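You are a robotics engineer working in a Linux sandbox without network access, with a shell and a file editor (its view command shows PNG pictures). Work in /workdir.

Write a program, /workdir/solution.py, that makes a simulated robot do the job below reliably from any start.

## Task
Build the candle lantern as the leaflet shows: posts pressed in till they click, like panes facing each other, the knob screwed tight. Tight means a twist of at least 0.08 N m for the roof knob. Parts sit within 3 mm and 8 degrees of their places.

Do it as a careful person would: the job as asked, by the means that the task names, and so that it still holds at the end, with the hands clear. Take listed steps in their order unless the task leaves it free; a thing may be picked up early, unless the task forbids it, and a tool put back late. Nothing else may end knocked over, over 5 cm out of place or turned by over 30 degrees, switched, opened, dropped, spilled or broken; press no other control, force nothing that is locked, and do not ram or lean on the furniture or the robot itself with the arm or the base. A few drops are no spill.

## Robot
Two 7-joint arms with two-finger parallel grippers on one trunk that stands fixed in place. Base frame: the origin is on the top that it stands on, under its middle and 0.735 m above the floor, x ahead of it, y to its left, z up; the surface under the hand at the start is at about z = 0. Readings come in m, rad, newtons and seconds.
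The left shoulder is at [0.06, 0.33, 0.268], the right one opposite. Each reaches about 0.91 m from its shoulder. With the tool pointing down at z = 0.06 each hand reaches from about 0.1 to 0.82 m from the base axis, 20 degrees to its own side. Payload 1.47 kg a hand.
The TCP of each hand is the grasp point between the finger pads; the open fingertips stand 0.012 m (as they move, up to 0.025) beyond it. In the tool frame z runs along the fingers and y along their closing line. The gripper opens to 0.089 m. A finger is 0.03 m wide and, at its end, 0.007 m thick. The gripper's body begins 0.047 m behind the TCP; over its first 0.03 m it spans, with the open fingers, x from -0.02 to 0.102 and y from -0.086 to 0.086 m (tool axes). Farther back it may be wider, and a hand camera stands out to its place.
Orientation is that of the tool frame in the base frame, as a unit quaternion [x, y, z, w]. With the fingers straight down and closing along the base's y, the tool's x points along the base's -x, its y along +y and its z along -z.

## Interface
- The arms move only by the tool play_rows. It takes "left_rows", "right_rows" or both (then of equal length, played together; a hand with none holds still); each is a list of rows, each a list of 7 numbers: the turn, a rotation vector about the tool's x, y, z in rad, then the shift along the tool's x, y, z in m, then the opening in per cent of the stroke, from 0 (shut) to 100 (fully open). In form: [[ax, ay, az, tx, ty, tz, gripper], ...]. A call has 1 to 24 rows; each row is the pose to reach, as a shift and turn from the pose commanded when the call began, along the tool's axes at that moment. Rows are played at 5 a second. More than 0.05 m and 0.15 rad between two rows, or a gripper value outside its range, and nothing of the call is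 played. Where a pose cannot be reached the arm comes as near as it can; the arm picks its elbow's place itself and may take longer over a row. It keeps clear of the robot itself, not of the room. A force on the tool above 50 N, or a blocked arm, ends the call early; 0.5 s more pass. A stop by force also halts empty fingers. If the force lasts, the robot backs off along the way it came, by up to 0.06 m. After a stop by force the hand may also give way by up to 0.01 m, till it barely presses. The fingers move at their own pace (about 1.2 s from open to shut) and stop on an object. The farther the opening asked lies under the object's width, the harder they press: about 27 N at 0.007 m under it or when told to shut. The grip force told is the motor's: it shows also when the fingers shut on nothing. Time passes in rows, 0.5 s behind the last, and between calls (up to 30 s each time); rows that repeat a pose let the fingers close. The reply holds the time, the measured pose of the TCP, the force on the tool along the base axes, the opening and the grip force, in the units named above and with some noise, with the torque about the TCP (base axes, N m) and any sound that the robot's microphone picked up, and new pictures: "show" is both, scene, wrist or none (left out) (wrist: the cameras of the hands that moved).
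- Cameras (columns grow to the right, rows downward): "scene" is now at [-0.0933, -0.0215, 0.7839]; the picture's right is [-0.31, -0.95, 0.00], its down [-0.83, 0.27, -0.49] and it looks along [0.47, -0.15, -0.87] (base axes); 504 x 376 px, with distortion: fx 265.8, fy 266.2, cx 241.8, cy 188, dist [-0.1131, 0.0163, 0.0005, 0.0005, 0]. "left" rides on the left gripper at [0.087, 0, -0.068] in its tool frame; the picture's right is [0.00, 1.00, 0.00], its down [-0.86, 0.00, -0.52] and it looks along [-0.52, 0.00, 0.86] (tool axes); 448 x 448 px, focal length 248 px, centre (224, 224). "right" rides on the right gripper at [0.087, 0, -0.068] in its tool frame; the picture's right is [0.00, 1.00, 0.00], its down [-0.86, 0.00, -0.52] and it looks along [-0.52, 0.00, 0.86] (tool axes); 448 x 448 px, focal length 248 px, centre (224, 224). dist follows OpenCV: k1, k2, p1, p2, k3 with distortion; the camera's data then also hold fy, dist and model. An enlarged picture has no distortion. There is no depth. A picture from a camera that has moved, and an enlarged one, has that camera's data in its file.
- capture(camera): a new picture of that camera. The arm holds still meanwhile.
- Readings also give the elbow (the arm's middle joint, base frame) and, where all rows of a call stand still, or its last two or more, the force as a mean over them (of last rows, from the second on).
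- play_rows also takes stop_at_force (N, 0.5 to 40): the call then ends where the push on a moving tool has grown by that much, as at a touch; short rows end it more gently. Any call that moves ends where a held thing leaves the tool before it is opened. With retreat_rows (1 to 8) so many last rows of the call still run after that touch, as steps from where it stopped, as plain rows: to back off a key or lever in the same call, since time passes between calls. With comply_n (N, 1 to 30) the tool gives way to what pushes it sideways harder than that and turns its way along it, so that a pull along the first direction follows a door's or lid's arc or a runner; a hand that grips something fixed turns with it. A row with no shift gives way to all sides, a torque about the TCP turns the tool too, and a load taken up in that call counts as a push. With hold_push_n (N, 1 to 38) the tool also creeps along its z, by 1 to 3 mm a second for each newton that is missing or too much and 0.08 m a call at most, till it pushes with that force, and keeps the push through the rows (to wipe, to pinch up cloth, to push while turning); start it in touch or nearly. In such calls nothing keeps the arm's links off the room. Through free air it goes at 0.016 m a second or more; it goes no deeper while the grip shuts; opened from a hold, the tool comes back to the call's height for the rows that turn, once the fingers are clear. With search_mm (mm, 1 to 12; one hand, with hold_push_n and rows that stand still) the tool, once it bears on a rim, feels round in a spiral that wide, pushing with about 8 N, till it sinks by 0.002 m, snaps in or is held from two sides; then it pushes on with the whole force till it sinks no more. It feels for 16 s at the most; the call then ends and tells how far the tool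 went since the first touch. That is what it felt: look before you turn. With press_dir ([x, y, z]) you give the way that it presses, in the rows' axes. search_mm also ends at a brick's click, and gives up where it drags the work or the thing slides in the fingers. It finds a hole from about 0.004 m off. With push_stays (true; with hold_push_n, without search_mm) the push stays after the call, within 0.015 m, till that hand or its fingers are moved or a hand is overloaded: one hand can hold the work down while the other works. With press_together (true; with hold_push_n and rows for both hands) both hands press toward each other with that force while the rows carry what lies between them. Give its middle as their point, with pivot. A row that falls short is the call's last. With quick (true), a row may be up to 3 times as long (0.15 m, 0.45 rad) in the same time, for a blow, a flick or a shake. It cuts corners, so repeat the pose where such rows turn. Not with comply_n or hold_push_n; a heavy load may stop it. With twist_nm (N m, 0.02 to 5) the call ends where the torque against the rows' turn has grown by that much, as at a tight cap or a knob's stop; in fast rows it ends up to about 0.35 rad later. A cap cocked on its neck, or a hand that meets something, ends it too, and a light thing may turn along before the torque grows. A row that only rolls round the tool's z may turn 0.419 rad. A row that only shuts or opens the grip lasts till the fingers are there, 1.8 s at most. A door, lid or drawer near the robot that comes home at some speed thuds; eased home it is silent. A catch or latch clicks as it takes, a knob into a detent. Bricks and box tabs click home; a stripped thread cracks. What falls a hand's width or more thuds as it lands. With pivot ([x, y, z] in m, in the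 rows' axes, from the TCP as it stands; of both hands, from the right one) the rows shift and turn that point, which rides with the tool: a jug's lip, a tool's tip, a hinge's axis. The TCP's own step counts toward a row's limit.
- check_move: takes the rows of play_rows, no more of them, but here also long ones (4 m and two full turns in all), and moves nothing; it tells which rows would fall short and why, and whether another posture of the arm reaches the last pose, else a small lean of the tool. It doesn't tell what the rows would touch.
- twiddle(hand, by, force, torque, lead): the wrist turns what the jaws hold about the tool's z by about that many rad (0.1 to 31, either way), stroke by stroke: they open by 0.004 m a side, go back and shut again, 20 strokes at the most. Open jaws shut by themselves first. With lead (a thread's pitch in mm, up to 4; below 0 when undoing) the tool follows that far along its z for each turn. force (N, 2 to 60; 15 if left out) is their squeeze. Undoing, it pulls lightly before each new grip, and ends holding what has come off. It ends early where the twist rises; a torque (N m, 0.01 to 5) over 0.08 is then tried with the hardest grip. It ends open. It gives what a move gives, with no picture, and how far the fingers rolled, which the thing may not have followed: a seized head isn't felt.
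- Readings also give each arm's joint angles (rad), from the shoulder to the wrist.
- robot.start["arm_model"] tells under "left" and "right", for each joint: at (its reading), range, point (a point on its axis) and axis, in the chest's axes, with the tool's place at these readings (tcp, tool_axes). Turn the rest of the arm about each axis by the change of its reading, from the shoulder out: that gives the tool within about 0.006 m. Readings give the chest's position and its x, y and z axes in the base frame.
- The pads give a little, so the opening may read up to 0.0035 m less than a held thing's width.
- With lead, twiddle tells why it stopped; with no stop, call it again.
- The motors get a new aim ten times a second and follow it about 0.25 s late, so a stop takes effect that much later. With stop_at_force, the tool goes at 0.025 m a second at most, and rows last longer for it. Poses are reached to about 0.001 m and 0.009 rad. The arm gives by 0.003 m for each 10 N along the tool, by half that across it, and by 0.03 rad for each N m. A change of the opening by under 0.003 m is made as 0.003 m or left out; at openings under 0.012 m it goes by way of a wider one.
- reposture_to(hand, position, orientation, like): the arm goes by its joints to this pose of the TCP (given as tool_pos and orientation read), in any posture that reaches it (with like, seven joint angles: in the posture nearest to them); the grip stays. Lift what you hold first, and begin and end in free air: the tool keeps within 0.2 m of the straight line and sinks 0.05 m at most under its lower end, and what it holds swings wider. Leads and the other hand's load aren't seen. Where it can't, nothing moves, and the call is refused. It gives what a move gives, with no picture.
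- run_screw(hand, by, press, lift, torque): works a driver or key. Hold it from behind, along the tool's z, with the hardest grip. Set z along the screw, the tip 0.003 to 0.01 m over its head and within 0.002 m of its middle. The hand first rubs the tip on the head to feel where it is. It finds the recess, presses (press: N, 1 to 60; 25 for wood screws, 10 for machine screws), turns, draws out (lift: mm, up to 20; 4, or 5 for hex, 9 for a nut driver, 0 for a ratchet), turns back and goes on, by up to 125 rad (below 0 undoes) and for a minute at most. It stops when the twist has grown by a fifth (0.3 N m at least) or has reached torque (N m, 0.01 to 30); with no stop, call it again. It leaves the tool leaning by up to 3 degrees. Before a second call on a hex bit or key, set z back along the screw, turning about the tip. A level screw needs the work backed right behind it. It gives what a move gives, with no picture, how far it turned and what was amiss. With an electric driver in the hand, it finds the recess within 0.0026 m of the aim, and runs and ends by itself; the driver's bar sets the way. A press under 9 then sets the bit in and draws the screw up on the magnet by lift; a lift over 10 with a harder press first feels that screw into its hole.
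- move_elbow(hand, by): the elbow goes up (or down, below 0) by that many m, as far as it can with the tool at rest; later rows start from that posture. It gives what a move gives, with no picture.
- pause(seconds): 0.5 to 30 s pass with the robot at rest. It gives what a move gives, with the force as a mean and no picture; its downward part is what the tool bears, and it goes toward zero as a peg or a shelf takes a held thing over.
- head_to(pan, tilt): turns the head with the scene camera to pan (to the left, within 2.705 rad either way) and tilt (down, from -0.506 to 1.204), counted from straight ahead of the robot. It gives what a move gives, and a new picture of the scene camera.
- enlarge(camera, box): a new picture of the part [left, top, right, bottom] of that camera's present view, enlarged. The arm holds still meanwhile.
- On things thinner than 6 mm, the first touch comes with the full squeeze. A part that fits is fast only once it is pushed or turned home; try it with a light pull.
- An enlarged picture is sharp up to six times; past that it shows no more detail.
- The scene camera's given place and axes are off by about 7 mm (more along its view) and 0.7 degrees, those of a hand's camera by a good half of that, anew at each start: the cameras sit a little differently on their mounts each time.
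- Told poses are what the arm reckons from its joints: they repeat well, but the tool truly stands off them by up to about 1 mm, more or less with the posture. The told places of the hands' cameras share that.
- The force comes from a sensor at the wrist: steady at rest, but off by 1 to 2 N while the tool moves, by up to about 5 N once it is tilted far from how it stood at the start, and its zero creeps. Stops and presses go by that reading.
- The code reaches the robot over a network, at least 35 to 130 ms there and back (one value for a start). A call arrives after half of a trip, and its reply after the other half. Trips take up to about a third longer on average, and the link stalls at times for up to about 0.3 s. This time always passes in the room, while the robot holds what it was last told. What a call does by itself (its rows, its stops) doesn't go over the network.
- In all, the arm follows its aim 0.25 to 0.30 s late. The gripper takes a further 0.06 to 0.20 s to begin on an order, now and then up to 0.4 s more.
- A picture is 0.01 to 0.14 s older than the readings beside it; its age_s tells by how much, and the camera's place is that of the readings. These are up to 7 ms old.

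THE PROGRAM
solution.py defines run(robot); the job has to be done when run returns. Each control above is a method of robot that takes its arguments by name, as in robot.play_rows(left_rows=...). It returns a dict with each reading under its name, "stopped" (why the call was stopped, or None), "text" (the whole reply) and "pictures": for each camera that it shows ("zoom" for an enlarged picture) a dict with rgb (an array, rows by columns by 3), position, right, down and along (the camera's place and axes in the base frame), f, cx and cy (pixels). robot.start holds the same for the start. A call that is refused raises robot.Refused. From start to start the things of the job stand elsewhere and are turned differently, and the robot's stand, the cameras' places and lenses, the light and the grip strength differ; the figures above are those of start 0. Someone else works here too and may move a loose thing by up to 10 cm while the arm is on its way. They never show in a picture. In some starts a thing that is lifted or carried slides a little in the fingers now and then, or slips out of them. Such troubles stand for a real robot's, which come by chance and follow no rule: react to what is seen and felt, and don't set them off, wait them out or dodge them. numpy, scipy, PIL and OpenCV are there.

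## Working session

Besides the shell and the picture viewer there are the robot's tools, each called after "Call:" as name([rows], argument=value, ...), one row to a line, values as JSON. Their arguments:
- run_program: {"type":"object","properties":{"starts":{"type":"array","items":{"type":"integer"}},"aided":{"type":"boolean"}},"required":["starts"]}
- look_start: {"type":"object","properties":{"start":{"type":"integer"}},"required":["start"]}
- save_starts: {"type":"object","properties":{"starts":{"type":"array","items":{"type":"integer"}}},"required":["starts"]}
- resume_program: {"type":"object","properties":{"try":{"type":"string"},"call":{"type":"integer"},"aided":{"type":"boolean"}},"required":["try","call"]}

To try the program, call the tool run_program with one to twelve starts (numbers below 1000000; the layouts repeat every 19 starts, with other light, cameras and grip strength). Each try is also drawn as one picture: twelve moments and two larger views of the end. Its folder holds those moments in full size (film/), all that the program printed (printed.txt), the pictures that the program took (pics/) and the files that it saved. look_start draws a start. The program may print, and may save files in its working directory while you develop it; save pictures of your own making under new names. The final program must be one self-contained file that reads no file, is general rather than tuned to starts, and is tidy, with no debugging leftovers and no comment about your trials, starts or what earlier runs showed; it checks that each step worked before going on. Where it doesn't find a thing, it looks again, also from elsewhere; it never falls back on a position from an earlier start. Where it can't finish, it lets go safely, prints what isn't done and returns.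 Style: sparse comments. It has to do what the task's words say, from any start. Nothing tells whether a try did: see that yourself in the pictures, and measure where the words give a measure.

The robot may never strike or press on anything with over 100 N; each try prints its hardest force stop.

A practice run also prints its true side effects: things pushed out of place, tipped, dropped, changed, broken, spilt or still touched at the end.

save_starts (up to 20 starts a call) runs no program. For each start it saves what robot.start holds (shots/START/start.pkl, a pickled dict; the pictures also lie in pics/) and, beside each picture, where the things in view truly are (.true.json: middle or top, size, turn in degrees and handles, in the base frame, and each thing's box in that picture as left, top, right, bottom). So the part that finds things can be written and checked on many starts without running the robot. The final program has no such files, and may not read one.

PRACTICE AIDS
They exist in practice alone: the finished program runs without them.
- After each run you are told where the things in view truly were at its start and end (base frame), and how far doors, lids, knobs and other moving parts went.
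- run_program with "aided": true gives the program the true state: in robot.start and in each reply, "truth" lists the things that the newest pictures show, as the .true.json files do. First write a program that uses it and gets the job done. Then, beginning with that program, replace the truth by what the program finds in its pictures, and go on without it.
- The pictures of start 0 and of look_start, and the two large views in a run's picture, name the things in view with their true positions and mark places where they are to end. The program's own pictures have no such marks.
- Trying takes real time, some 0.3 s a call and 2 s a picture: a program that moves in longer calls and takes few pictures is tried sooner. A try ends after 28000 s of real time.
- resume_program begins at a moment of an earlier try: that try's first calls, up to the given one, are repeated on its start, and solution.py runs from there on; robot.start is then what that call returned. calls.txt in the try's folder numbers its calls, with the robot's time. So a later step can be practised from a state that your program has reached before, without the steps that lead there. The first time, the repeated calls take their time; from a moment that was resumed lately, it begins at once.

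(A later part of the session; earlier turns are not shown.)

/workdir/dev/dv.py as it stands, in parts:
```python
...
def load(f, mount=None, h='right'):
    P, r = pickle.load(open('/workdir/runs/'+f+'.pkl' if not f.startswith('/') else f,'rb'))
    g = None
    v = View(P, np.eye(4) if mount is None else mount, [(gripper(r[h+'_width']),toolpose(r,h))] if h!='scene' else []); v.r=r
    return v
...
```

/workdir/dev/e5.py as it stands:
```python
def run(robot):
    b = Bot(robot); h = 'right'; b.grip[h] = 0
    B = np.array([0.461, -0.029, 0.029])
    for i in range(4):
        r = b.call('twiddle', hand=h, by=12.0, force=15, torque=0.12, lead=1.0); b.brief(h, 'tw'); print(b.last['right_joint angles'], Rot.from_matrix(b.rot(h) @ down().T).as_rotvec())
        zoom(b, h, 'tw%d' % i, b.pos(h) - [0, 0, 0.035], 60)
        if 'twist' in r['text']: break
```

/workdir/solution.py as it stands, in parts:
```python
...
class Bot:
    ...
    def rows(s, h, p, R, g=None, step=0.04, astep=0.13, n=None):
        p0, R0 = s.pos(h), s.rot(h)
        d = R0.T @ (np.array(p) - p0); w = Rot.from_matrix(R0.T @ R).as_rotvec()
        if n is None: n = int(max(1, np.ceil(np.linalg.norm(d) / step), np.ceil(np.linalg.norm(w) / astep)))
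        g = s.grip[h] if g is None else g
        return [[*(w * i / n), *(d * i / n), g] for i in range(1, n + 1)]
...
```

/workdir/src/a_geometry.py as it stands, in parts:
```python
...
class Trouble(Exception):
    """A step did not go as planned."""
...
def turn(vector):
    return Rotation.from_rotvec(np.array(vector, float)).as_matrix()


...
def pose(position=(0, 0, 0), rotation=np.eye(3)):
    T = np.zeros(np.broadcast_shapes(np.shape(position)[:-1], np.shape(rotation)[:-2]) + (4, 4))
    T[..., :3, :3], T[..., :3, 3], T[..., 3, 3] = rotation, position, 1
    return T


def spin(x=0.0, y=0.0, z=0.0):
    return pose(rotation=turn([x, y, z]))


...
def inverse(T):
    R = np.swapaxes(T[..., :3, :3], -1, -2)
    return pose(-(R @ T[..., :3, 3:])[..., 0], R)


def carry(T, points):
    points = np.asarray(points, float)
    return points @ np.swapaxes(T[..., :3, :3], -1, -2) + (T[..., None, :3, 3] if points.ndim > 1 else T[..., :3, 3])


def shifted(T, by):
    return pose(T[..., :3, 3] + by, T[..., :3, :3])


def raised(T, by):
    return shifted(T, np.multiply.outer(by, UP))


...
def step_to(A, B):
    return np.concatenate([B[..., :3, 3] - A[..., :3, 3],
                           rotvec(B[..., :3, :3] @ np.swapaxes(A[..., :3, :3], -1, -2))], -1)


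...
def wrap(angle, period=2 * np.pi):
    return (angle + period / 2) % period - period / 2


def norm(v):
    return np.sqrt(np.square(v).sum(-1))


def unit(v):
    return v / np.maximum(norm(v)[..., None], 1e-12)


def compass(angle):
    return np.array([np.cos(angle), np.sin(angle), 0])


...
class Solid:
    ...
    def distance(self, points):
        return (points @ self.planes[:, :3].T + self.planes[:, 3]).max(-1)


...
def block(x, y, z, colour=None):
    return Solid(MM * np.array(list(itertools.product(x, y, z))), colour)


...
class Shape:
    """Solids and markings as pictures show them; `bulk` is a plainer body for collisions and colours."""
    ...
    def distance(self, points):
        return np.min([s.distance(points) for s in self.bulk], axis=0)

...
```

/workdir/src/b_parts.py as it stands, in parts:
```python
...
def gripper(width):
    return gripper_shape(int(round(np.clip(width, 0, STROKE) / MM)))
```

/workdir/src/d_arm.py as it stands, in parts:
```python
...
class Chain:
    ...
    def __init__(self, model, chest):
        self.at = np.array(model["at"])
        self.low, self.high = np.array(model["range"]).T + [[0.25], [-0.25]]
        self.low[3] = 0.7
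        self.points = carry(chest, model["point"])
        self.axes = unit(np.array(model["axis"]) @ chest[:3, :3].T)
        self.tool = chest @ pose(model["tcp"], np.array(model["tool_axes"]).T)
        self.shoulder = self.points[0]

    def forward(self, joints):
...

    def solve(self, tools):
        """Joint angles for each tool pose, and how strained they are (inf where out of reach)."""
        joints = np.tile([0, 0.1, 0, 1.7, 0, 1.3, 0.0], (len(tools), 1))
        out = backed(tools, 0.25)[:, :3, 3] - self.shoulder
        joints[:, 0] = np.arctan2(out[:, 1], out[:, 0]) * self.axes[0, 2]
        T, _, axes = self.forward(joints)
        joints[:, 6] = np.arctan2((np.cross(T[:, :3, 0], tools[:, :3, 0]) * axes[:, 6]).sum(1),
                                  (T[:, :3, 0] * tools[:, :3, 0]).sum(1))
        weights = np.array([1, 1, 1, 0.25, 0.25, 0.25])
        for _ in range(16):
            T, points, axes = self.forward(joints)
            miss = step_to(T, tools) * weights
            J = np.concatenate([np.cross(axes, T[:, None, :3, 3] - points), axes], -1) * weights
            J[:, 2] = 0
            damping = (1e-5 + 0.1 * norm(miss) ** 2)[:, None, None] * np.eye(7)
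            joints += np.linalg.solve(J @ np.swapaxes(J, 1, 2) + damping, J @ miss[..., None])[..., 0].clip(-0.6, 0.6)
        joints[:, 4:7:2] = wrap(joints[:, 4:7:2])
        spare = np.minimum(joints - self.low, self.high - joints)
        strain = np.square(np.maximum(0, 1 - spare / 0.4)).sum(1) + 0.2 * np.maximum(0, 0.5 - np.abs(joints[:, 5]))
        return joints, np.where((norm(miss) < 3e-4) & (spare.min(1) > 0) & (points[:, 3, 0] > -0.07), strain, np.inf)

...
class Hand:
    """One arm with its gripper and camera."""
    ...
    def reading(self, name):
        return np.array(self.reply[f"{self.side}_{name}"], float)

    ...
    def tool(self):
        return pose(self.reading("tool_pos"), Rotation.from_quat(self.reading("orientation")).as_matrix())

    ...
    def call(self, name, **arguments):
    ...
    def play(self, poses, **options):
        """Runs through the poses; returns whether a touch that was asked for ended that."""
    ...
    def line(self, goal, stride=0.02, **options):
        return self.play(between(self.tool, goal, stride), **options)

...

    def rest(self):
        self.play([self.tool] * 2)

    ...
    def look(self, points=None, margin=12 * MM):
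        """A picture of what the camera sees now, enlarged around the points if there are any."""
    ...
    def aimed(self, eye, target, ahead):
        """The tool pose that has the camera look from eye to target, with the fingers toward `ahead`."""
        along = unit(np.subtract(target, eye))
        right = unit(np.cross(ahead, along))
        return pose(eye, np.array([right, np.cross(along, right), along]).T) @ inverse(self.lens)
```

```bash
cd /workdir && cat > src/e_moves.py <<'E'
# ---------------------------------------------------------------- getting about

LINK_RADIUS = 0.055
TABLE = Shape([block((-500, 1500), (-1000, 1000), (-300, 0))])
MAST = Shape([block((-100, 65), (-60, 60), (0, 900))])
ARM_FOOT = Shape([block((-75, 75), (-75, 75), (0, 380))])


class Thing:
    def __init__(self, name, shape, place=None):
        self.name, self.shape, self.pose = name, shape, place
        self.lost = place is None
        self.done = False

    @property
    def middle(self):
        return carry(self.pose, self.shape.middle)

    @property
    def points(self):
        return carry(self.pose, self.shape.points)


def room_for(shape, poses, things):
    return np.min([gap(shape, poses, thing.shape, thing.pose) for thing in things], axis=0)


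def room_for_arm(hand, tools, joints, width, things):
    """The least room around the gripper and the arm at each of the poses."""
    links = hand.chain.links(joints)
    room = room_for(gripper(width), tools, things)
    for thing in things:
        room = np.minimum(room, thing.shape.distance(carry(inverse(thing.pose), links)).min(1) - LINK_RADIUS)
    return room


def overhead(hand, tool, joints, level):
    """A posture near the given one with the tool at least that high, drawn in or out as the reach needs."""
    outward = unit((tool[:3, 3] - hand.chain.shoulder) * [1, 1, 0])
    shifts = np.outer([0, -0.02, -0.04, 0.04, -0.07, 0.08, -0.11, -0.16], outward) + UP * max(0, level - tool[2, 3])
    options, strain = hand.chain.solve(shifted(tool, shifts), any_roll=True)
    if not np.isfinite(strain).any():
        return joints
    found = options[np.isfinite(strain).argmax()]
    found[6] = np.clip(joints[6] + wrap(found[6] - joints[6]), hand.chain.low[6], hand.chain.high[6])
    return found


def sweep(hand, stops):
    """Postures along the joints' way through the stops, close enough together to be played as rows."""
    path = [stops[0]]
    for a, b in zip(stops, stops[1:]):
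        probe = hand.chain.forward(np.linspace(a, b, 9))[0]
        steps = step_to(probe[:-1], probe[1:])
        count = int(np.ceil(8 * max(norm(steps[:, :3]).max() / 0.03, norm(steps[:, 3:]).max() / 0.125)))
        path += [*np.linspace(a, b, count + 1)[1:], b]
    return np.array(path)


def route(hand, goal, things, high=False):
    """Postures through which the hand, with what it holds, gets to the goal clear of the things."""
    (start, end), strain = hand.chain.solve(np.array([hand.tool, goal]))
    if not np.isfinite(strain[1]):
        raise Trouble(f"the {hand.side} hand cannot reach {goal[:3, 3].round(2)}")
    actual = hand.reading("joint angles")
    start[6] = actual[6] + wrap(start[6] - actual[6])
    if norm(step_to(hand.chain.forward(start[None])[0][0], hand.tool)) > 0.01:
        start = actual

    def candidates():
        if not high:
            yield [start, end]
        for level in (0.3, 0.36, 0.42) if high else (0.14, 0.2, 0.25, 0.3, 0.36, 0.42):
            above_start, above_end = overhead(hand, hand.tool, start, level), overhead(hand, goal, end, level)
            yield [start, above_start, above_end, end]

    best = (-np.inf, None)
    for stops in candidates():
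        path = sweep(hand, stops)
        path = np.insert(path, range(1, len(path)), (path[1:] + path[:-1]) / 2, axis=0)
        tools = hand.chain.forward(path)[0]
        room = room_for_arm(hand, tools, path, hand.width, things)
        if hand.holding:
            room = np.minimum(room, room_for(hand.holding.shape, tools @ hand.held, things))
        gone = np.r_[0, np.cumsum(norm(np.diff(tools[:, :3, 3], axis=0)))]
        wanted = np.minimum(0.025, np.minimum(room[0] + 0.15 * gone, room[-1] + 0.15 * (gone[-1] - gone)) - 2 * MM)
        if (room >= wanted).all():
            return stops
        if room.min() > min(3 * MM, room[0] - MM, room[-1] - MM):
            best = max(best, ((room - wanted).min(), stops), key=lambda option: option[0])
    if best[1] is None:
        raise Trouble(f"the {hand.side} hand has no clear way to {goal[:3, 3].round(2)}")
    return best[1]


def travel(hand, goal, things):
    twisted = abs(hand.reading("joint angles")[2]) > 0.7
    stops = route(hand, goal, things, high=twisted)
    if twisted:
        tools = hand.chain.forward(sweep(hand, stops[:2]))[0]
        hand.play(tools)
        hand.reposture(tools[-1], stops[1])
        stops = stops[1:]
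    hand.play(hand.chain.forward(sweep(hand, stops))[0])
    if norm(step_to(hand.tool, goal)) > 0.05:
        raise Trouble(f"the {hand.side} hand fell short of {goal[:3, 3].round(2)}")


E
python3 - <<'E'
s=open('/workdir/src/d_arm.py').read()
s=s.replace("def solve(self, tools):","def solve(self, tools, any_roll=False):")
s=s.replace("spare = np.minimum(joints - self.low, self.high - joints)\n","spare = np.minimum(joints - self.low, self.high - joints)[:, :6 if any_roll else 7]\n")
s=s.replace('''    def rest(self):''','''    def reposture(self, tool, joints):
        self.call("reposture_to", hand=self.side, position=tool[:3, 3].tolist(), like=joints.tolist(),
                  orientation=Rotation.from_matrix(tool[:3, :3]).as_quat().tolist())

    def rest(self):''')
open('/workdir/src/d_arm.py','w').write(s)
E
cat > dev/e8.py <<'E'
import pickle
np.set_printoptions(precision=3, suppress=True, linewidth=170)
def run(robot):
    hands = [Hand(robot, s) for s in ('left', 'right')]
    things = [Thing('table', TABLE, pose()), Thing('mast', MAST, pose()), Thing('z', Shape([block((100, 900), (-150, 150), (0, 135))]), pose()), Thing('l', Shape([block((520, 1000), (150, 400), (0, 270))]), pose())]
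    tr = robot.start['truth']; pickle.dump(tr, open('truth.pkl', 'wb'))
    B = np.array([0.46, -0.03, 0.029])
    def snap(h, tag, pts=None):
        v = h.look(pts); v.soft = None; v.covers = []
        pickle.dump((dict(rgb=v.rgb, position=v.told[:3, 3], right=v.told[:3, 0], down=v.told[:3, 1], along=v.told[:3, 2], f=v.f, cx=v.centre[0] + .5, cy=v.centre[1] + .5), {k: x for k, x in h.reply.items() if k != 'pictures'}), open(f'{h.side}_{tag}.pkl', 'wb'))
    def go(h, T, tag):
        travel(h, T, things); h.rest()
        print(h.side, tag, 't=%.1f' % h.reply['time'], step_to(h.tool, T) * 1000, h.reading('joint angles'), h.reading('elbow'))
    def park(h): go(h, pose((0.27, h.outward * 0.47, 0.33)) @ spin(z=h.outward * 1.0) @ spin(y=np.pi), 'park')
    for h in hands:
        h.line(raised(h.tool, 0.36 - h.tool[2, 3]), 0.04)
    park(hands[1])
    for h in hands:
        s = h.outward
        for k, (eye, tgt, a) in enumerate((((0.25, s * 0.22, 0.45), (0.3, s * 0.05, 0), 0.6), ((0.5, s * 0.2, 0.45), (0.62, s * 0.03, 0), 0.6), ((0.4, -s * 0.05, 0.45), (0.46, s * 0.12, 0), 0.6))):
            go(h, h.aimed(eye, tgt, compass(s * a)), 's%d' % k); snap(h, 's%d' % k)
        for k, (a, tilt) in enumerate(((0.1, 0.55), (1.6, 0.3), (3.1, 0.2), (4.4, 0.55), (3.0, 0.75))):
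            eye = B + 0.26 * (np.cos(tilt) * UP - np.sin(tilt) * compass(s * a))
            try:
                go(h, h.aimed(eye, B, compass(s * a)), 'c%d' % k); snap(h, 'c%d' % k, BASE.points + B - [0, 0, 0.02])
            except Trouble as e: print(e)
        park(h)
E
cat src/[a-e]_*.py dev/e8.py > solution.py && python3 -c "import solution"
```

```text
(no output)
```

Call:
run_program(starts=[2,7,8,11,13,18], aided=true)

```text
start 2: the program crashed; ended at 2 s after 2 calls; force stops 0; side effects: none; picture: runs/010_start2/film.png
truly, at the start (base frame, m): red candle middle [0.414, 0.107, 0.018], turned 86.0 degrees; orange lantern pane middle [0.62, -0.092, 0.059], turned 0.0 degrees; orange lantern pane middle [0.735, 0.038, 0.059], turned 0.0 degrees; white lantern pane middle [0.735, -0.092, 0.059], turned 0.0 degrees; white lantern pane middle [0.62, 0.038, 0.059], turned 0.0 degrees; lantern roof middle [0.2, -0.08, 0.035], turned 0.0 degrees; lantern post middle [0.16, 0.055, 0.071], turned 0.0 degrees; lantern post middle [0.22, 0.055, 0.071], turned 0.0 degrees; lantern post middle [0.28, 0.055, 0.071], turned 0.0 degrees; lantern post middle [0.34, 0.055, 0.071], turned 0.0 degrees; roof knob middle [0.368, 0.222, 0.016], turned -75.0 degrees; lantern base middle [0.46, -0.03, 0.022], turned 0.0 degrees; green work board middle [0.46, -0.02, 0.014], turned 0.0 degrees
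truly, at the end (base frame, m): red candle middle [0.414, 0.107, 0.018], turned 86.0 degrees; orange lantern pane middle [0.62, -0.092, 0.059], turned 0.0 degrees; orange lantern pane middle [0.735, 0.038, 0.059], turned 0.0 degrees; white lantern pane middle [0.735, -0.092, 0.059], turned 0.0 degrees; white lantern pane middle [0.62, 0.038, 0.059], turned 0.0 degrees; lantern roof middle [0.2, -0.08, 0.035], turned 0.0 degrees; lantern post middle [0.16, 0.055, 0.071], turned 0.0 degrees; lantern post middle [0.22, 0.055, 0.071], turned 0.0 degrees; lantern post middle [0.28, 0.055, 0.071], turned 0.0 degrees; lantern post middle [0.34, 0.055, 0.071], turned 0.0 degrees; roof knob middle [0.368, 0.222, 0.016], turned -75.0 degrees; lantern base middle [0.46, -0.03, 0.022], turned 0.0 degrees; green work board middle [0.46, -0.02, 0.014], turned 0.0 degrees
Traceback (most recent call last):
  File "solution.py", line 699, in run
    park(hands[1])
    ~~~~^^^^^^^^^^
  File "solution.py", line 696, in park
    def park(h): go(h, pose((0.27, h.outward * 0.47, 0.33)) @ spin(z=h.outward * 1.0) @ spin(y=np.pi), 'park')
                 ~~^^^^^^^^^^^^^^^^^^^^^^^^^^^^^^^^^^^^^^^^^^^^^^^^^^^^^^^^^^^^^^^^^^^^^^^^^^^^^^^^^^^^^^^^^^^
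  File "solution.py", line 694, in go
    travel(h, T, things); h.rest()
    ~~~~~~^^^^^^^^^^^^^^
  File "solution.py", line 672, in travel
    stops = route(hand, goal, things, high=twisted)
  File "solution.py", line 638, in route
    raise Trouble(f"the {hand.side} hand cannot reach {goal[:3, 3].round(2)}")
<run_path>.Trouble: the right hand cannot reach [ 0.27 -0.47  0.33]

start 7: the program crashed; ended at 3 s after 2 calls; force stops 0; side effects: none; picture: runs/010_start7/film.png
truly, at the start (base frame, m): red candle middle [0.257, 0.142, 0.014], turned -175.0 degrees; orange lantern pane middle [0.62, -0.092, 0.059], turned 0.0 degrees; orange lantern pane middle [0.735, 0.038, 0.059], turned 0.0 degrees; white lantern pane middle [0.735, -0.092, 0.059], turned 0.0 degrees; white lantern pane middle [0.62, 0.038, 0.059], turned 0.0 degrees; lantern roof middle [0.2, -0.08, 0.035], turned 0.0 degrees; lantern post middle [0.16, 0.055, 0.071], turned 0.0 degrees; lantern post middle [0.22, 0.055, 0.071], turned 0.0 degrees; lantern post middle [0.28, 0.055, 0.071], turned 0.0 degrees; lantern post middle [0.34, 0.055, 0.071], turned 0.0 degrees; roof knob middle [0.325, -0.13, 0.025], turned 0.0 degrees; lantern base middle [0.46, -0.03, 0.022], turned 0.0 degrees; green work board middle [0.46, -0.02, 0.014], turned 0.0 degrees; lantern leaflet middle [0.758, 0.26, 0.133], turned 4.0 degrees
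truly, at the end (base frame, m): red candle middle [0.257, 0.142, 0.014], turned -175.0 degrees; orange lantern pane middle [0.62, -0.092, 0.059], turned 0.0 degrees; orange lantern pane middle [0.735, 0.038, 0.059], turned 0.0 degrees; white lantern pane middle [0.735, -0.092, 0.059], turned 0.0 degrees; white lantern pane middle [0.62, 0.038, 0.059], turned 0.0 degrees; lantern roof middle [0.2, -0.08, 0.035], turned 0.0 degrees; lantern post middle [0.16, 0.055, 0.071], turned 0.0 degrees; lantern post middle [0.22, 0.055, 0.071], turned 0.0 degrees; lantern post middle [0.28, 0.055, 0.071], turned 0.0 degrees; lantern post middle [0.34, 0.055, 0.071], turned 0.0 degrees; roof knob middle [0.325, -0.13, 0.025], turned 0.0 degrees; lantern base middle [0.46, -0.03, 0.022], turned 0.0 degrees; green work board middle [0.46, -0.02, 0.014], turned 0.0 degrees; lantern leaflet middle [0.758, 0.26, 0.133], turned 4.0 degrees
Traceback (most recent call last):
  File "solution.py", line 699, in run
    park(hands[1])
    ~~~~^^^^^^^^^^
  File "solution.py", line 696, in park
    def park(h): go(h, pose((0.27, h.outward * 0.47, 0.33)) @ spin(z=h.outward * 1.0) @ spin(y=np.pi), 'park')
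                 ~~^^^^^^^^^^^^^^^^^^^^^^^^^^^^^^^^^^^^^^^^^^^^^^^^^^^^^^^^^^^^^^^^^^^^^^^^^^^^^^^^^^^^^^^^^^^
  File "solution.py", line 694, in go
    travel(h, T, things); h.rest()
    ~~~~~~^^^^^^^^^^^^^^
  File "solution.py", line 672, in travel
    stops = route(hand, goal, things, high=twisted)
  File "solution.py", line 638, in route
    raise Trouble(f"the {hand.side} hand cannot reach {goal[:3, 3].round(2)}")
<run_path>.Trouble: the right hand cannot reach [ 0.27 -0.47  0.33]

start 8: the program crashed; ended at 2 s after 2 calls; force stops 0; side effects: none; picture: runs/010_start8/film.png
truly, at the start (base frame, m): red candle middle [0.144, 0.14, 0.014], turned 89.0 degrees; orange lantern pane middle [0.62, -0.092, 0.059], turned 0.0 degrees; orange lantern pane middle [0.735, 0.038, 0.059], turned 0.0 degrees; white lantern pane middle [0.735, -0.092, 0.059], turned 0.0 degrees; white lantern pane middle [0.62, 0.038, 0.059], turned 0.0 degrees; lantern roof middle [0.2, -0.08, 0.035], turned 0.0 degrees; lantern post middle [0.16, 0.055, 0.071], turned 0.0 degrees; lantern post middle [0.22, 0.055, 0.071], turned 0.0 degrees; lantern post middle [0.28, 0.055, 0.071], turned 0.0 degrees; lantern post middle [0.34, 0.055, 0.071], turned 0.0 degrees; roof knob middle [0.325, -0.13, 0.025], turned 0.0 degrees; lantern base middle [0.46, -0.03, 0.022], turned 0.0 degrees; green work board middle [0.46, -0.02, 0.014], turned 0.0 degrees
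truly, at the end (base frame, m): red candle middle [0.144, 0.14, 0.014], turned 89.0 degrees; orange lantern pane middle [0.62, -0.092, 0.059], turned 0.0 degrees; orange lantern pane middle [0.735, 0.038, 0.059], turned 0.0 degrees; white lantern pane middle [0.735, -0.092, 0.059], turned 0.0 degrees; white lantern pane middle [0.62, 0.038, 0.059], turned 0.0 degrees; lantern roof middle [0.2, -0.08, 0.035], turned 0.0 degrees; lantern post middle [0.16, 0.055, 0.071], turned 0.0 degrees; lantern post middle [0.22, 0.055, 0.071], turned 0.0 degrees; lantern post middle [0.28, 0.055, 0.071], turned 0.0 degrees; lantern post middle [0.34, 0.055, 0.071], turned 0.0 degrees; roof knob middle [0.325, -0.13, 0.025], turned 0.0 degrees; lantern base middle [0.46, -0.03, 0.022], turned 0.0 degrees; green work board middle [0.46, -0.02, 0.014], turned 0.0 degrees
Traceback (most recent call last):
  File "solution.py", line 699, in run
    park(hands[1])
    ~~~~^^^^^^^^^^
  File "solution.py", line 696, in park
    def park(h): go(h, pose((0.27, h.outward * 0.47, 0.33)) @ spin(z=h.outward * 1.0) @ spin(y=np.pi), 'park')
                 ~~^^^^^^^^^^^^^^^^^^^^^^^^^^^^^^^^^^^^^^^^^^^^^^^^^^^^^^^^^^^^^^^^^^^^^^^^^^^^^^^^^^^^^^^^^^^
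  File "solution.py", line 694, in go
    travel(h, T, things); h.rest()
    ~~~~~~^^^^^^^^^^^^^^
  File "solution.py", line 672, in travel
    stops = route(hand, goal, things, high=twisted)
  File "solution.py", line 638, in route
    raise Trouble(f"the {hand.side} hand cannot reach {goal[:3, 3].round(2)}")
<run_path>.Trouble: the right hand cannot reach [ 0.27 -0.47  0.33]

start 11: the program crashed; ended at 2 s after 2 calls; force stops 0; side effects: none; picture: runs/010_start11/film.png
truly, at the start (base frame, m): red candle middle [0.335, -0.05, 0.018], turned 0.0 degrees; orange lantern pane middle [0.62, -0.092, 0.059], turned 0.0 degrees; orange lantern pane middle [0.735, 0.038, 0.059], turned 0.0 degrees; white lantern pane middle [0.735, -0.092, 0.059], turned 0.0 degrees; white lantern pane middle [0.62, 0.038, 0.059], turned 0.0 degrees; lantern roof middle [0.2, -0.08, 0.035], turned 0.0 degrees; lantern post middle [0.16, 0.055, 0.071], turned 0.0 degrees; lantern post middle [0.22, 0.055, 0.071], turned 0.0 degrees; lantern post middle [0.28, 0.055, 0.071], turned 0.0 degrees; lantern post middle [0.34, 0.055, 0.071], turned 0.0 degrees; roof knob middle [0.439, 0.207, 0.014], turned -161.0 degrees; lantern base middle [0.46, -0.03, 0.022], turned 0.0 degrees; green work board middle [0.46, -0.02, 0.014], turned 0.0 degrees
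truly, at the end (base frame, m): red candle middle [0.335, -0.05, 0.018], turned 0.0 degrees; orange lantern pane middle [0.62, -0.092, 0.059], turned 0.0 degrees; orange lantern pane middle [0.735, 0.038, 0.059], turned 0.0 degrees; white lantern pane middle [0.735, -0.092, 0.059], turned 0.0 degrees; white lantern pane middle [0.62, 0.038, 0.059], turned 0.0 degrees; lantern roof middle [0.2, -0.08, 0.035], turned 0.0 degrees; lantern post middle [0.16, 0.055, 0.071], turned 0.0 degrees; lantern post middle [0.22, 0.055, 0.071], turned 0.0 degrees; lantern post middle [0.28, 0.055, 0.071], turned 0.0 degrees; lantern post middle [0.34, 0.055, 0.071], turned 0.0 degrees; roof knob middle [0.439, 0.207, 0.014], turned -161.0 degrees; lantern base middle [0.46, -0.03, 0.022], turned 0.0 degrees; green work board middle [0.46, -0.02, 0.014], turned 0.0 degrees
Traceback (most recent call last):
  File "solution.py", line 699, in run
    park(hands[1])
    ~~~~^^^^^^^^^^
  File "solution.py", line 696, in park
    def park(h): go(h, pose((0.27, h.outward * 0.47, 0.33)) @ spin(z=h.outward * 1.0) @ spin(y=np.pi), 'park')
                 ~~^^^^^^^^^^^^^^^^^^^^^^^^^^^^^^^^^^^^^^^^^^^^^^^^^^^^^^^^^^^^^^^^^^^^^^^^^^^^^^^^^^^^^^^^^^^
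  File "solution.py", line 694, in go
    travel(h, T, things); h.rest()
    ~~~~~~^^^^^^^^^^^^^^
  File "solution.py", line 672, in travel
    stops = route(hand, goal, things, high=twisted)
  File "solution.py", line 638, in route
    raise Trouble(f"the {hand.side} hand cannot reach {goal[:3, 3].round(2)}")
<run_path>.Trouble: the right hand cannot reach [ 0.27 -0.47  0.33]

start 13: the program crashed; ended at 2 s after 2 calls; force stops 0; side effects: none; picture: runs/010_start13/film.png
truly, at the start (base frame, m): red candle middle [0.288, 0.138, 0.015], turned 77.0 degrees; orange lantern pane middle [0.62, -0.092, 0.059], turned 0.0 degrees; orange lantern pane middle [0.735, 0.038, 0.059], turned 0.0 degrees; white lantern pane middle [0.735, -0.092, 0.059], turned 0.0 degrees; white lantern pane middle [0.62, 0.038, 0.059], turned 0.0 degrees; lantern roof middle [0.2, -0.08, 0.035], turned 0.0 degrees; lantern post middle [0.16, 0.055, 0.071], turned 0.0 degrees; lantern post middle [0.22, 0.055, 0.071], turned 0.0 degrees; lantern post middle [0.28, 0.055, 0.071], turned 0.0 degrees; lantern post middle [0.34, 0.055, 0.071], turned 0.0 degrees; roof knob middle [0.565, 0.212, 0.013], turned -35.0 degrees; lantern base middle [0.46, -0.03, 0.022], turned 0.0 degrees; green work board middle [0.46, -0.02, 0.014], turned 0.0 degrees
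truly, at the end (base frame, m): red candle middle [0.288, 0.138, 0.015], turned 77.0 degrees; orange lantern pane middle [0.62, -0.092, 0.059], turned 0.0 degrees; orange lantern pane middle [0.735, 0.038, 0.059], turned 0.0 degrees; white lantern pane middle [0.735, -0.092, 0.059], turned 0.0 degrees; white lantern pane middle [0.62, 0.038, 0.059], turned 0.0 degrees; lantern roof middle [0.2, -0.08, 0.035], turned 0.0 degrees; lantern post middle [0.16, 0.055, 0.071], turned 0.0 degrees; lantern post middle [0.22, 0.055, 0.071], turned 0.0 degrees; lantern post middle [0.28, 0.055, 0.071], turned 0.0 degrees; lantern post middle [0.34, 0.055, 0.071], turned 0.0 degrees; roof knob middle [0.565, 0.212, 0.013], turned -35.0 degrees; lantern base middle [0.46, -0.03, 0.022], turned 0.0 degrees; green work board middle [0.46, -0.02, 0.014], turned 0.0 degrees
Traceback (most recent call last):
  File "solution.py", line 699, in run
    park(hands[1])
    ~~~~^^^^^^^^^^
  File "solution.py", line 696, in park
    def park(h): go(h, pose((0.27, h.outward * 0.47, 0.33)) @ spin(z=h.outward * 1.0) @ spin(y=np.pi), 'park')
                 ~~^^^^^^^^^^^^^^^^^^^^^^^^^^^^^^^^^^^^^^^^^^^^^^^^^^^^^^^^^^^^^^^^^^^^^^^^^^^^^^^^^^^^^^^^^^^
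  File "solution.py", line 694, in go
    travel(h, T, things); h.rest()
    ~~~~~~^^^^^^^^^^^^^^
  File "solution.py", line 672, in travel
    stops = route(hand, goal, things, high=twisted)
  File "solution.py", line 638, in route
    raise Trouble(f"the {hand.side} hand cannot reach {goal[:3, 3].round(2)}")
<run_path>.Trouble: the right hand cannot reach [ 0.27 -0.47  0.33]

start 18: the program crashed; ended at 2 s after 2 calls; force stops 0; side effects: none; picture: runs/010_start18/film.png
truly, at the start (base frame, m): red candle middle [0.335, -0.05, 0.018], turned 0.0 degrees; orange lantern pane middle [0.62, -0.092, 0.059], turned 0.0 degrees; orange lantern pane middle [0.735, 0.038, 0.059], turned 0.0 degrees; white lantern pane middle [0.735, -0.092, 0.059], turned 0.0 degrees; white lantern pane middle [0.62, 0.038, 0.059], turned 0.0 degrees; lantern roof middle [0.338, 0.156, 0.033], turned -6.0 degrees; lantern post middle [0.16, 0.055, 0.071], turned 0.0 degrees; lantern post middle [0.22, 0.055, 0.071], turned 0.0 degrees; lantern post middle [0.28, 0.055, 0.071], turned 0.0 degrees; lantern post middle [0.34, 0.055, 0.071], turned 0.0 degrees; roof knob middle [0.325, -0.13, 0.025], turned 0.0 degrees; lantern base middle [0.46, -0.03, 0.022], turned 0.0 degrees; green work board middle [0.46, -0.02, 0.014], turned 0.0 degrees
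truly, at the end (base frame, m): red candle middle [0.335, -0.05, 0.018], turned 0.0 degrees; orange lantern pane middle [0.62, -0.092, 0.059], turned 0.0 degrees; orange lantern pane middle [0.735, 0.038, 0.059], turned 0.0 degrees; white lantern pane middle [0.735, -0.092, 0.059], turned 0.0 degrees; white lantern pane middle [0.62, 0.038, 0.059], turned 0.0 degrees; lantern roof middle [0.338, 0.156, 0.033], turned -6.0 degrees; lantern post middle [0.16, 0.055, 0.071], turned 0.0 degrees; lantern post middle [0.22, 0.055, 0.071], turned 0.0 degrees; lantern post middle [0.28, 0.055, 0.071], turned 0.0 degrees; lantern post middle [0.34, 0.055, 0.071], turned 0.0 degrees; roof knob middle [0.325, -0.13, 0.025], turned 0.0 degrees; lantern base middle [0.46, -0.03, 0.022], turned 0.0 degrees; green work board middle [0.46, -0.02, 0.014], turned 0.0 degrees
Traceback (most recent call last):
  File "solution.py", line 699, in run
    park(hands[1])
    ~~~~^^^^^^^^^^
  File "solution.py", line 696, in park
    def park(h): go(h, pose((0.27, h.outward * 0.47, 0.33)) @ spin(z=h.outward * 1.0) @ spin(y=np.pi), 'park')
                 ~~^^^^^^^^^^^^^^^^^^^^^^^^^^^^^^^^^^^^^^^^^^^^^^^^^^^^^^^^^^^^^^^^^^^^^^^^^^^^^^^^^^^^^^^^^^^
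  File "solution.py", line 694, in go
    travel(h, T, things); h.rest()
    ~~~~~~^^^^^^^^^^^^^^
  File "solution.py", line 672, in travel
    stops = route(hand, goal, things, high=twisted)
  File "solution.py", line 638, in route
    raise Trouble(f"the {hand.side} hand cannot reach {goal[:3, 3].round(2)}")
<run_path>.Trouble: the right hand cannot reach [ 0.27 -0.47  0.33]
```

```bash
cd /workdir && sed -i 's/spin(z=h.outward \* 1.0)/spin(z=h.outward * 1.7)/' dev/e8.py && cat > dev/mock.py <<'E'
"""kinematic stand-in for the robot, to catch slips before a real try"""
import pickle, numpy as np, sys, os
sys.path.insert(0,'/workdir')
import solution as S
from scipy.spatial.transform import Rotation
class Mock:
    class Refused(Exception): pass
    def __init__(s, n):
        s.start=pickle.load(open(f'/workdir/shots/{n}/start.pkl','rb')); s.start['truth']=[]
        s.r=dict(s.start); s.h={k:S.Hand(s,k) for k in ('left','right')}; s.n=0
    def set(s,side,T,w=None):
        s.r=dict(s.r); s.r[side+'_tool_pos']=T[:3,3]; s.r[side+'_orientation']=Rotation.from_matrix(T[:3,:3]).as_quat()
        q=s.h[side].chain.solve(T[None])[0][0]; q0=np.array(s.r[side+'_joint angles']); q[6]=q0[6]+S.wrap(q[6]-q0[6]); s.r[side+'_joint angles']=q
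        if w is not None: s.r[side+'_width']=w
        s.h[side].reply=s.r
    def play_rows(s,**k):
        side='left' if 'left_rows' in k else 'right'; rows=np.array(k[side+'_rows']); T0=s.h[side].tool; s.n+=1
        d=np.diff(np.r_[np.zeros((1,7)),rows],axis=0); assert len(rows)<=24 and S.norm(d[:,:3]).max()<0.15 and S.norm(d[:,3:6]).max()<0.05,d
        for r in rows[::4].tolist()+[rows[-1]]: s.set(side,T0@S.pose(r[3:6],S.turn(r[:3])),r[6]/100*S.STROKE)
        s.r['time']+=0.2*len(rows)+.5; return s.r
    def reposture_to(s,hand,position,orientation,like):
        s.set(hand,S.pose(position,Rotation.from_quat(orientation).as_matrix())); return s.r
    def capture(s,camera): return dict(s.r,pictures={camera:s.start['pictures'][camera]})
    def enlarge(s,camera,box): return dict(s.r,pictures={'zoom':s.start['pictures'][camera]})
if __name__=='__main__':
    os.makedirs('/tmp/mock',exist_ok=True); os.chdir('/tmp/mock'); S.run(Mock(int(sys.argv[1])))
E
cat src/[a-e]_*.py dev/e8.py > solution.py && time python3 dev/mock.py 13
```

```text
Traceback (most recent call last):
  File "/workdir/dev/mock.py", line 26, in <module>
    os.makedirs('/tmp/mock',exist_ok=True); os.chdir('/tmp/mock'); S.run(Mock(int(sys.argv[1])))
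                                                                   ~~~~~^^^^^^^^^^^^^^^^^^^^^^^^
  File "/workdir/solution.py", line 699, in run
    park(hands[1])
    ~~~~^^^^^^^^^^
  File "/workdir/solution.py", line 696, in park
    def park(h): go(h, pose((0.27, h.outward * 0.47, 0.33)) @ spin(z=h.outward * 1.7) @ spin(y=np.pi), 'park')
                 ~~^^^^^^^^^^^^^^^^^^^^^^^^^^^^^^^^^^^^^^^^^^^^^^^^^^^^^^^^^^^^^^^^^^^^^^^^^^^^^^^^^^^^^^^^^^^
  File "/workdir/solution.py", line 694, in go
    travel(h, T, things); h.rest()
    ~~~~~~^^^^^^^^^^^^^^
  File "/workdir/solution.py", line 672, in travel
    stops = route(hand, goal, things, high=twisted)
  File "/workdir/solution.py", line 638, in route
    raise Trouble(f"the {hand.side} hand cannot reach {goal[:3, 3].round(2)}")
solution.Trouble: the right hand cannot reach [ 0.27 -0.47  0.33]

real	0m0.460s
user	0m0.618s
sys	0m0.040s
```

```bash
cd /workdir/dev && cat > t6.py <<'E'
from dv import *
class R: start=pickle.load(open('/workdir/shots/3/start.pkl','rb'))
h=Hand(R,'right')
for p in ((0.27,-0.47,0.33),(0.33,-0.47,0.33),(0.3,-0.52,0.33),(0.2,-0.08,0.25),(0.2,-0.08,0.1),(0.2,-0.18,0.05),(0.25,-0.25,0.05),(0.2,-0.18,0.2)):
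    T=pose(p)@spin(z=-1.7)@spin(y=np.pi); q,c=h.chain.solve(T[None]); print(p,q,c,h.chain.forward(q)[1][0,3])
E
python3 t6.py
```

```text
(0.27, -0.47, 0.33) [[-0.588  -0.7807  0.      2.3914  0.0001  1.5309 -2.0299]] [inf] [-0.0805 -0.2362  0.513 ]
(0.33, -0.47, 0.33) [[-0.4783 -0.5961  0.      2.2841  0.0001  1.4537 -1.9202]] [0.] [-0.0474 -0.2742  0.5398]
(0.3, -0.52, 0.33) [[-0.6696 -0.5892  0.      2.2795  0.0001  1.4513 -2.1115]] [0.] [-0.0334 -0.2559  0.5407]
(0.2, -0.08, 0.25) [[ 1.0606 -0.6631  0.      2.5545  0.0001  1.2503 -0.3813]] [0.0129] [-0.0079 -0.4512  0.5311]
(0.2, -0.08, 0.1) [[ 1.0606 -0.4174  0.      2.8528  0.0001  0.7063 -0.3813]] [0.7385] [ 0.0254 -0.3917  0.557 ]
(0.2, -0.18, 0.05) [[ 0.8201 -0.6175  0.      3.1651  0.      0.5941 -0.6218]] [inf] [-0.0265 -0.4226  0.5372]
(0.25, -0.25, 0.05) [[ 0.3986 -0.611   0.      3.1618  0.      0.5909 -1.0433]] [inf] [-0.0553 -0.3784  0.538 ]
(0.2, -0.18, 0.2) [[ 0.8201 -1.0163  0.      2.8667  0.0001  1.2912 -0.6218]] [inf] [-0.0911 -0.4918  0.4668]
```

```bash
cd /workdir && python3 - <<'E'
s=open('/workdir/src/d_arm.py').read()
s=s.replace('''np.array(model["range"]).T + [[0.25], [-0.25]]''','''np.array(model["range"]).T + np.outer((1, -1), [0.1] * 6 + [0.25])''')
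open('/workdir/src/d_arm.py','w').write(s)
E
sed -i 's/pose((0.27, h.outward \* 0.47, 0.33))/pose((0.32, h.outward * 0.5, 0.34))/' dev/e8.py; cat src/[a-e]_*.py dev/e8.py > solution.py && time python3 dev/mock.py 13
```

```text
right park t=7.2 [-0.  0.  0. -0. -0.  0.] [-0.579 -0.57   0.     2.239 -0.     1.473 -2.021] [ 0.051 -0.34   0.565]
left s0 t=10.6 [ 0. -0.  0. -0. -0. -0.] [-0.082 -0.525  0.     2.279  0.596  1.824 -2.724] [0.078 0.494 0.516]
left s1 t=14.4 [ 0.  0.  0.  0. -0. -0.] [-0.011  0.263  0.     1.447  0.628  1.685 -2.682] [0.078 0.494 0.516]
left s2 t=17.8 [-0. -0.  0. -0. -0.  0.] [ 0.623  0.416  0.     1.072  0.156  1.948 -1.855] [0.078 0.494 0.516]
left c0 t=21.0 [ 0.  0.  0. -0.  0.  0.] [ 0.808  0.163  0.     1.978 -0.007  0.997 -2.23 ] [0.078 0.494 0.516]
left c1 t=25.4 [-0.  0.  0.  0. -0.  0.] [ 0.686  0.177  0.     1.987  0.248  0.832 -1.01 ] [0.078 0.494 0.516]
left c2 t=29.8 [-0.  0.  0. -0. -0.  0.] [ 0.81   0.095  0.     2.125 -0.369  0.704  1.024] [0.078 0.494 0.516]
left c3 t=33.8 [-0.  0. -0. -0. -0. -0.] [0.645 0.205 0.    1.922 0.008 1.012 1.899] [0.078 0.494 0.516]
left c4 t=38.0 [ 0.  0. -0.  0.  0. -0.] [0.623 0.681 0.    1.218 0.097 1.427 0.458] [0.078 0.494 0.516]
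left park t=47.1 [-0.  0. -0. -0.  0.  0.] [-0.58  -0.571  0.     2.239 -0.     1.473 -2.021] [0.078 0.494 0.516]
right s0 t=51.3 [ 0.  0.  0.  0. -0. -0.] [-0.081 -0.525  0.     2.279  0.597  1.825 -2.724] [ 0.051 -0.34   0.565]
right s1 t=55.1 [ 0. -0.  0.  0. -0. -0.] [-0.01   0.263  0.     1.448  0.629  1.685 -2.682] [ 0.051 -0.34   0.565]
right s2 t=58.5 [-0.  0.  0.  0. -0. -0.] [ 0.622  0.415  0.     1.075  0.158  1.946 -1.855] [ 0.051 -0.34   0.565]
right c0 t=61.9 [-0. -0.  0.  0. -0.  0.] [ 0.718  0.033  0.     2.141 -0.005  0.963 -2.321] [ 0.051 -0.34   0.565]
right c1 t=66.3 [-0. -0. -0.  0. -0.  0.] [ 0.589  0.068  0.     2.121  0.27   0.827 -1.124] [ 0.051 -0.34   0.565]
right c2 t=70.7 [-0.  0.  0.  0.  0. -0.] [ 0.712 -0.035  0.     2.288 -0.355  0.646  0.929] [ 0.051 -0.34   0.565]
right c3 t=74.7 [-0.  0. -0. -0.  0. -0.] [0.545 0.099 0.    2.059 0.007 0.982 1.799] [ 0.051 -0.34   0.565]
right c4 t=78.9 [ 0. -0.  0. -0. -0. -0.] [0.544 0.544 0.    1.438 0.082 1.35  0.376] [ 0.051 -0.34   0.565]
right park t=86.2 [-0.  0.  0. -0. -0.  0.] [-0.579 -0.57   0.     2.239 -0.     1.473 -2.021] [ 0.051 -0.34   0.565]
real	0m1.316s
user	0m1.432s
sys	0m0.072s
```

Call:
run_program(starts=[13], aided=true)

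```text
start 13: the program ran to its end; ended at 102 s after 62 calls; force stops 0; side effects: none; picture: runs/011_start13/film.png
truly, at the start (base frame, m): red candle middle [0.288, 0.138, 0.015], turned 77.0 degrees; orange lantern pane middle [0.62, -0.092, 0.059], turned 0.0 degrees; orange lantern pane middle [0.735, 0.038, 0.059], turned 0.0 degrees; white lantern pane middle [0.735, -0.092, 0.059], turned 0.0 degrees; white lantern pane middle [0.62, 0.038, 0.059], turned 0.0 degrees; lantern roof middle [0.2, -0.08, 0.035], turned 0.0 degrees; lantern post middle [0.16, 0.055, 0.071], turned 0.0 degrees; lantern post middle [0.22, 0.055, 0.071], turned 0.0 degrees; lantern post middle [0.28, 0.055, 0.071], turned 0.0 degrees; lantern post middle [0.34, 0.055, 0.071], turned 0.0 degrees; roof knob middle [0.565, 0.212, 0.013], turned -35.0 degrees; lantern base middle [0.46, -0.03, 0.022], turned 0.0 degrees; green work board middle [0.46, -0.02, 0.014], turned 0.0 degrees
truly, at the end (base frame, m): red candle middle [0.288, 0.138, 0.015], turned 77.0 degrees; orange lantern pane middle [0.62, -0.092, 0.059], turned 0.0 degrees; white lantern pane middle [0.735, -0.092, 0.059], turned 0.0 degrees; white lantern pane middle [0.62, 0.038, 0.059], turned 0.0 degrees; lantern roof middle [0.2, -0.08, 0.035], turned 0.0 degrees; lantern post middle [0.16, 0.055, 0.071], turned 0.0 degrees; lantern post middle [0.22, 0.055, 0.071], turned 0.0 degrees; lantern post middle [0.28, 0.055, 0.071], turned 0.0 degrees; lantern post middle [0.34, 0.055, 0.071], turned 0.0 degrees; roof knob middle [0.565, 0.212, 0.013], turned -35.0 degrees
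 [ 0.1   -0.6   -0.2   -2.641  3.006 -3.219] [ 0.024 -0.646 -0.421  2.231 -0.246  1.513 -1.752] [-0.078 -0.355  0.531]
left s0 t=15.6 [-0.098  0.191 -0.304  3.343 -0.632  2.148] [ 0.248 -0.548 -0.246  2.293  0.52   1.74  -2.611] [-0.043  0.369  0.545]
left s1 t=19.8 [-0.008 -1.024  1.283  0.124 -2.214 -0.154] [ 0.243  0.279 -0.316  1.436  0.7    1.73  -2.726] [0.189 0.315 0.536]
left s2 t=23.6 [-0.509 -0.032 -0.448  4.235  0.669 -1.925] [ 0.721  0.419 -0.154  1.07   0.211  1.953 -1.892] [0.19  0.226 0.515]
left c0 t=27.3 [ 0.451 -0.295 -0.479 -1.083 -3.392 -4.327] [ 0.836  0.164 -0.031  1.974  0.002  1.002 -2.232] [0.128 0.257 0.549]
left c1 t=32.3 [-0.322  0.062  0.47  -7.311  3.051  5.662] [ 0.876  0.185 -0.199  1.979  0.286  0.843 -1.04 ] [0.135 0.256 0.547]
left c2 t=37.1 [ 0.139  0.48  -0.191  4.709 -2.894 -0.53 ] [ 1.117  0.099 -0.314  2.128 -0.316  0.691  0.986] [0.109 0.267 0.555]
left c3 t=41.5 [ 0.687 -0.516  0.421 -1.535  1.023 -3.32 ] [ 1.089  0.229 -0.478  1.92   0.129  1.019  1.815] [0.133 0.242 0.543]
left c4 t=46.1 [-0.314  0.404 -0.487  3.799 -1.794 -3.396] [ 0.733  0.689 -0.176  1.211  0.209  1.44   0.401] [0.234 0.185 0.461]
left park t=55.9 [-0.2    0.3   -0.3   -1.503  1.32  -2.427] [ 0.202 -0.7   -0.529  2.224 -0.333  1.546 -1.649] [-0.085  0.387  0.521]
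right s0 t=60.5 [-0.948  0.324  0.281  6.384 -3.161  1.159] [ 0.623 -0.632 -0.51   2.307  0.4    1.646 -2.443] [-0.036 -0.43   0.532]
right s1 t=64.7 [-0.326  0.845  0.55  -3.169 -0.052 -0.91 ] [ 0.564  0.337 -0.737  1.426  0.819  1.803 -2.793] [ 0.192 -0.288  0.532]
right s2 t=71.9 [ 0.353 -0.104 -0.347  0.203 -0.211 -1.093] [ 0.518  0.421  0.157  1.072  0.103  1.943 -1.819] [ 0.201 -0.24   0.514]
right c0 t=75.7 [ 0.031 -0.567  0.702 -2.013  1.792  4.132] [ 0.499  0.033  0.222  2.143 -0.014  0.956 -2.309] [ 0.108 -0.291  0.559]
right c1 t=80.5 [-0.391 -0.458 -0.206 -2.916 -0.153 -6.341] [ 0.442  0.072  0.148  2.119  0.26   0.827 -1.122] [ 0.122 -0.292  0.557]
right c2 t=85.4 [-0.322  0.206 -0.645  2.38  -3.812  3.493] [ 0.518 -0.033  0.192  2.281 -0.34   0.656  0.92 ] [ 0.091 -0.301  0.563]
right c3 t=89.8 [ 0.21  -0.15   0.402 -0.101  4.08  -4.055] [ 0.436  0.098  0.113  2.061 -0.009  0.977  1.81 ] [ 0.131 -0.291  0.554]
right c4 t=94.4 [0.37  0.182 0.274 3.394 1.607 2.483] [ 0.391  0.553  0.206  1.438 -0.024  1.349  0.447] [ 0.239 -0.245  0.49 ]
right park t=102.3 [-0.4    0.2    0.6    1.32  -1.503  2.427] [-0.216 -0.593 -0.258  2.236 -0.145  1.485 -1.861] [-0.062 -0.317  0.539]
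```

```bash
cd /workdir && sed -i 's/pose((0.32, h.outward \* 0.5, 0.34))/pose((0.38, h.outward * 0.53, 0.34))/; s/((0.25, s \* 0.22, 0.45), (0.3, s \* 0.05, 0), 0.6)/((0.27, s * 0.18, 0.45), (0.3, s * 0.03, 0), 0.8)/; s/(0.62, s \* 0.03, 0), 0.6)/(0.62, s * 0.03, 0), 0.8)/; s/        print(h.side, tag.*/        if tag == "park": print(h.reading("elbow"))/' dev/e8.py; sed -i 's/points\[:, 3, 0\] > -0.07/points[:, 3, 0] > -0.04/' src/d_arm.py; cat src/[a-e]_*.py dev/e8.py > solution.py && time python3 dev/mock.py 13
```

```text
[ 0.051 -0.34   0.565]
[0.078 0.494 0.516]
[ 0.051 -0.34   0.565]
real	0m1.619s
user	0m1.523s
sys	0m0.137s
```

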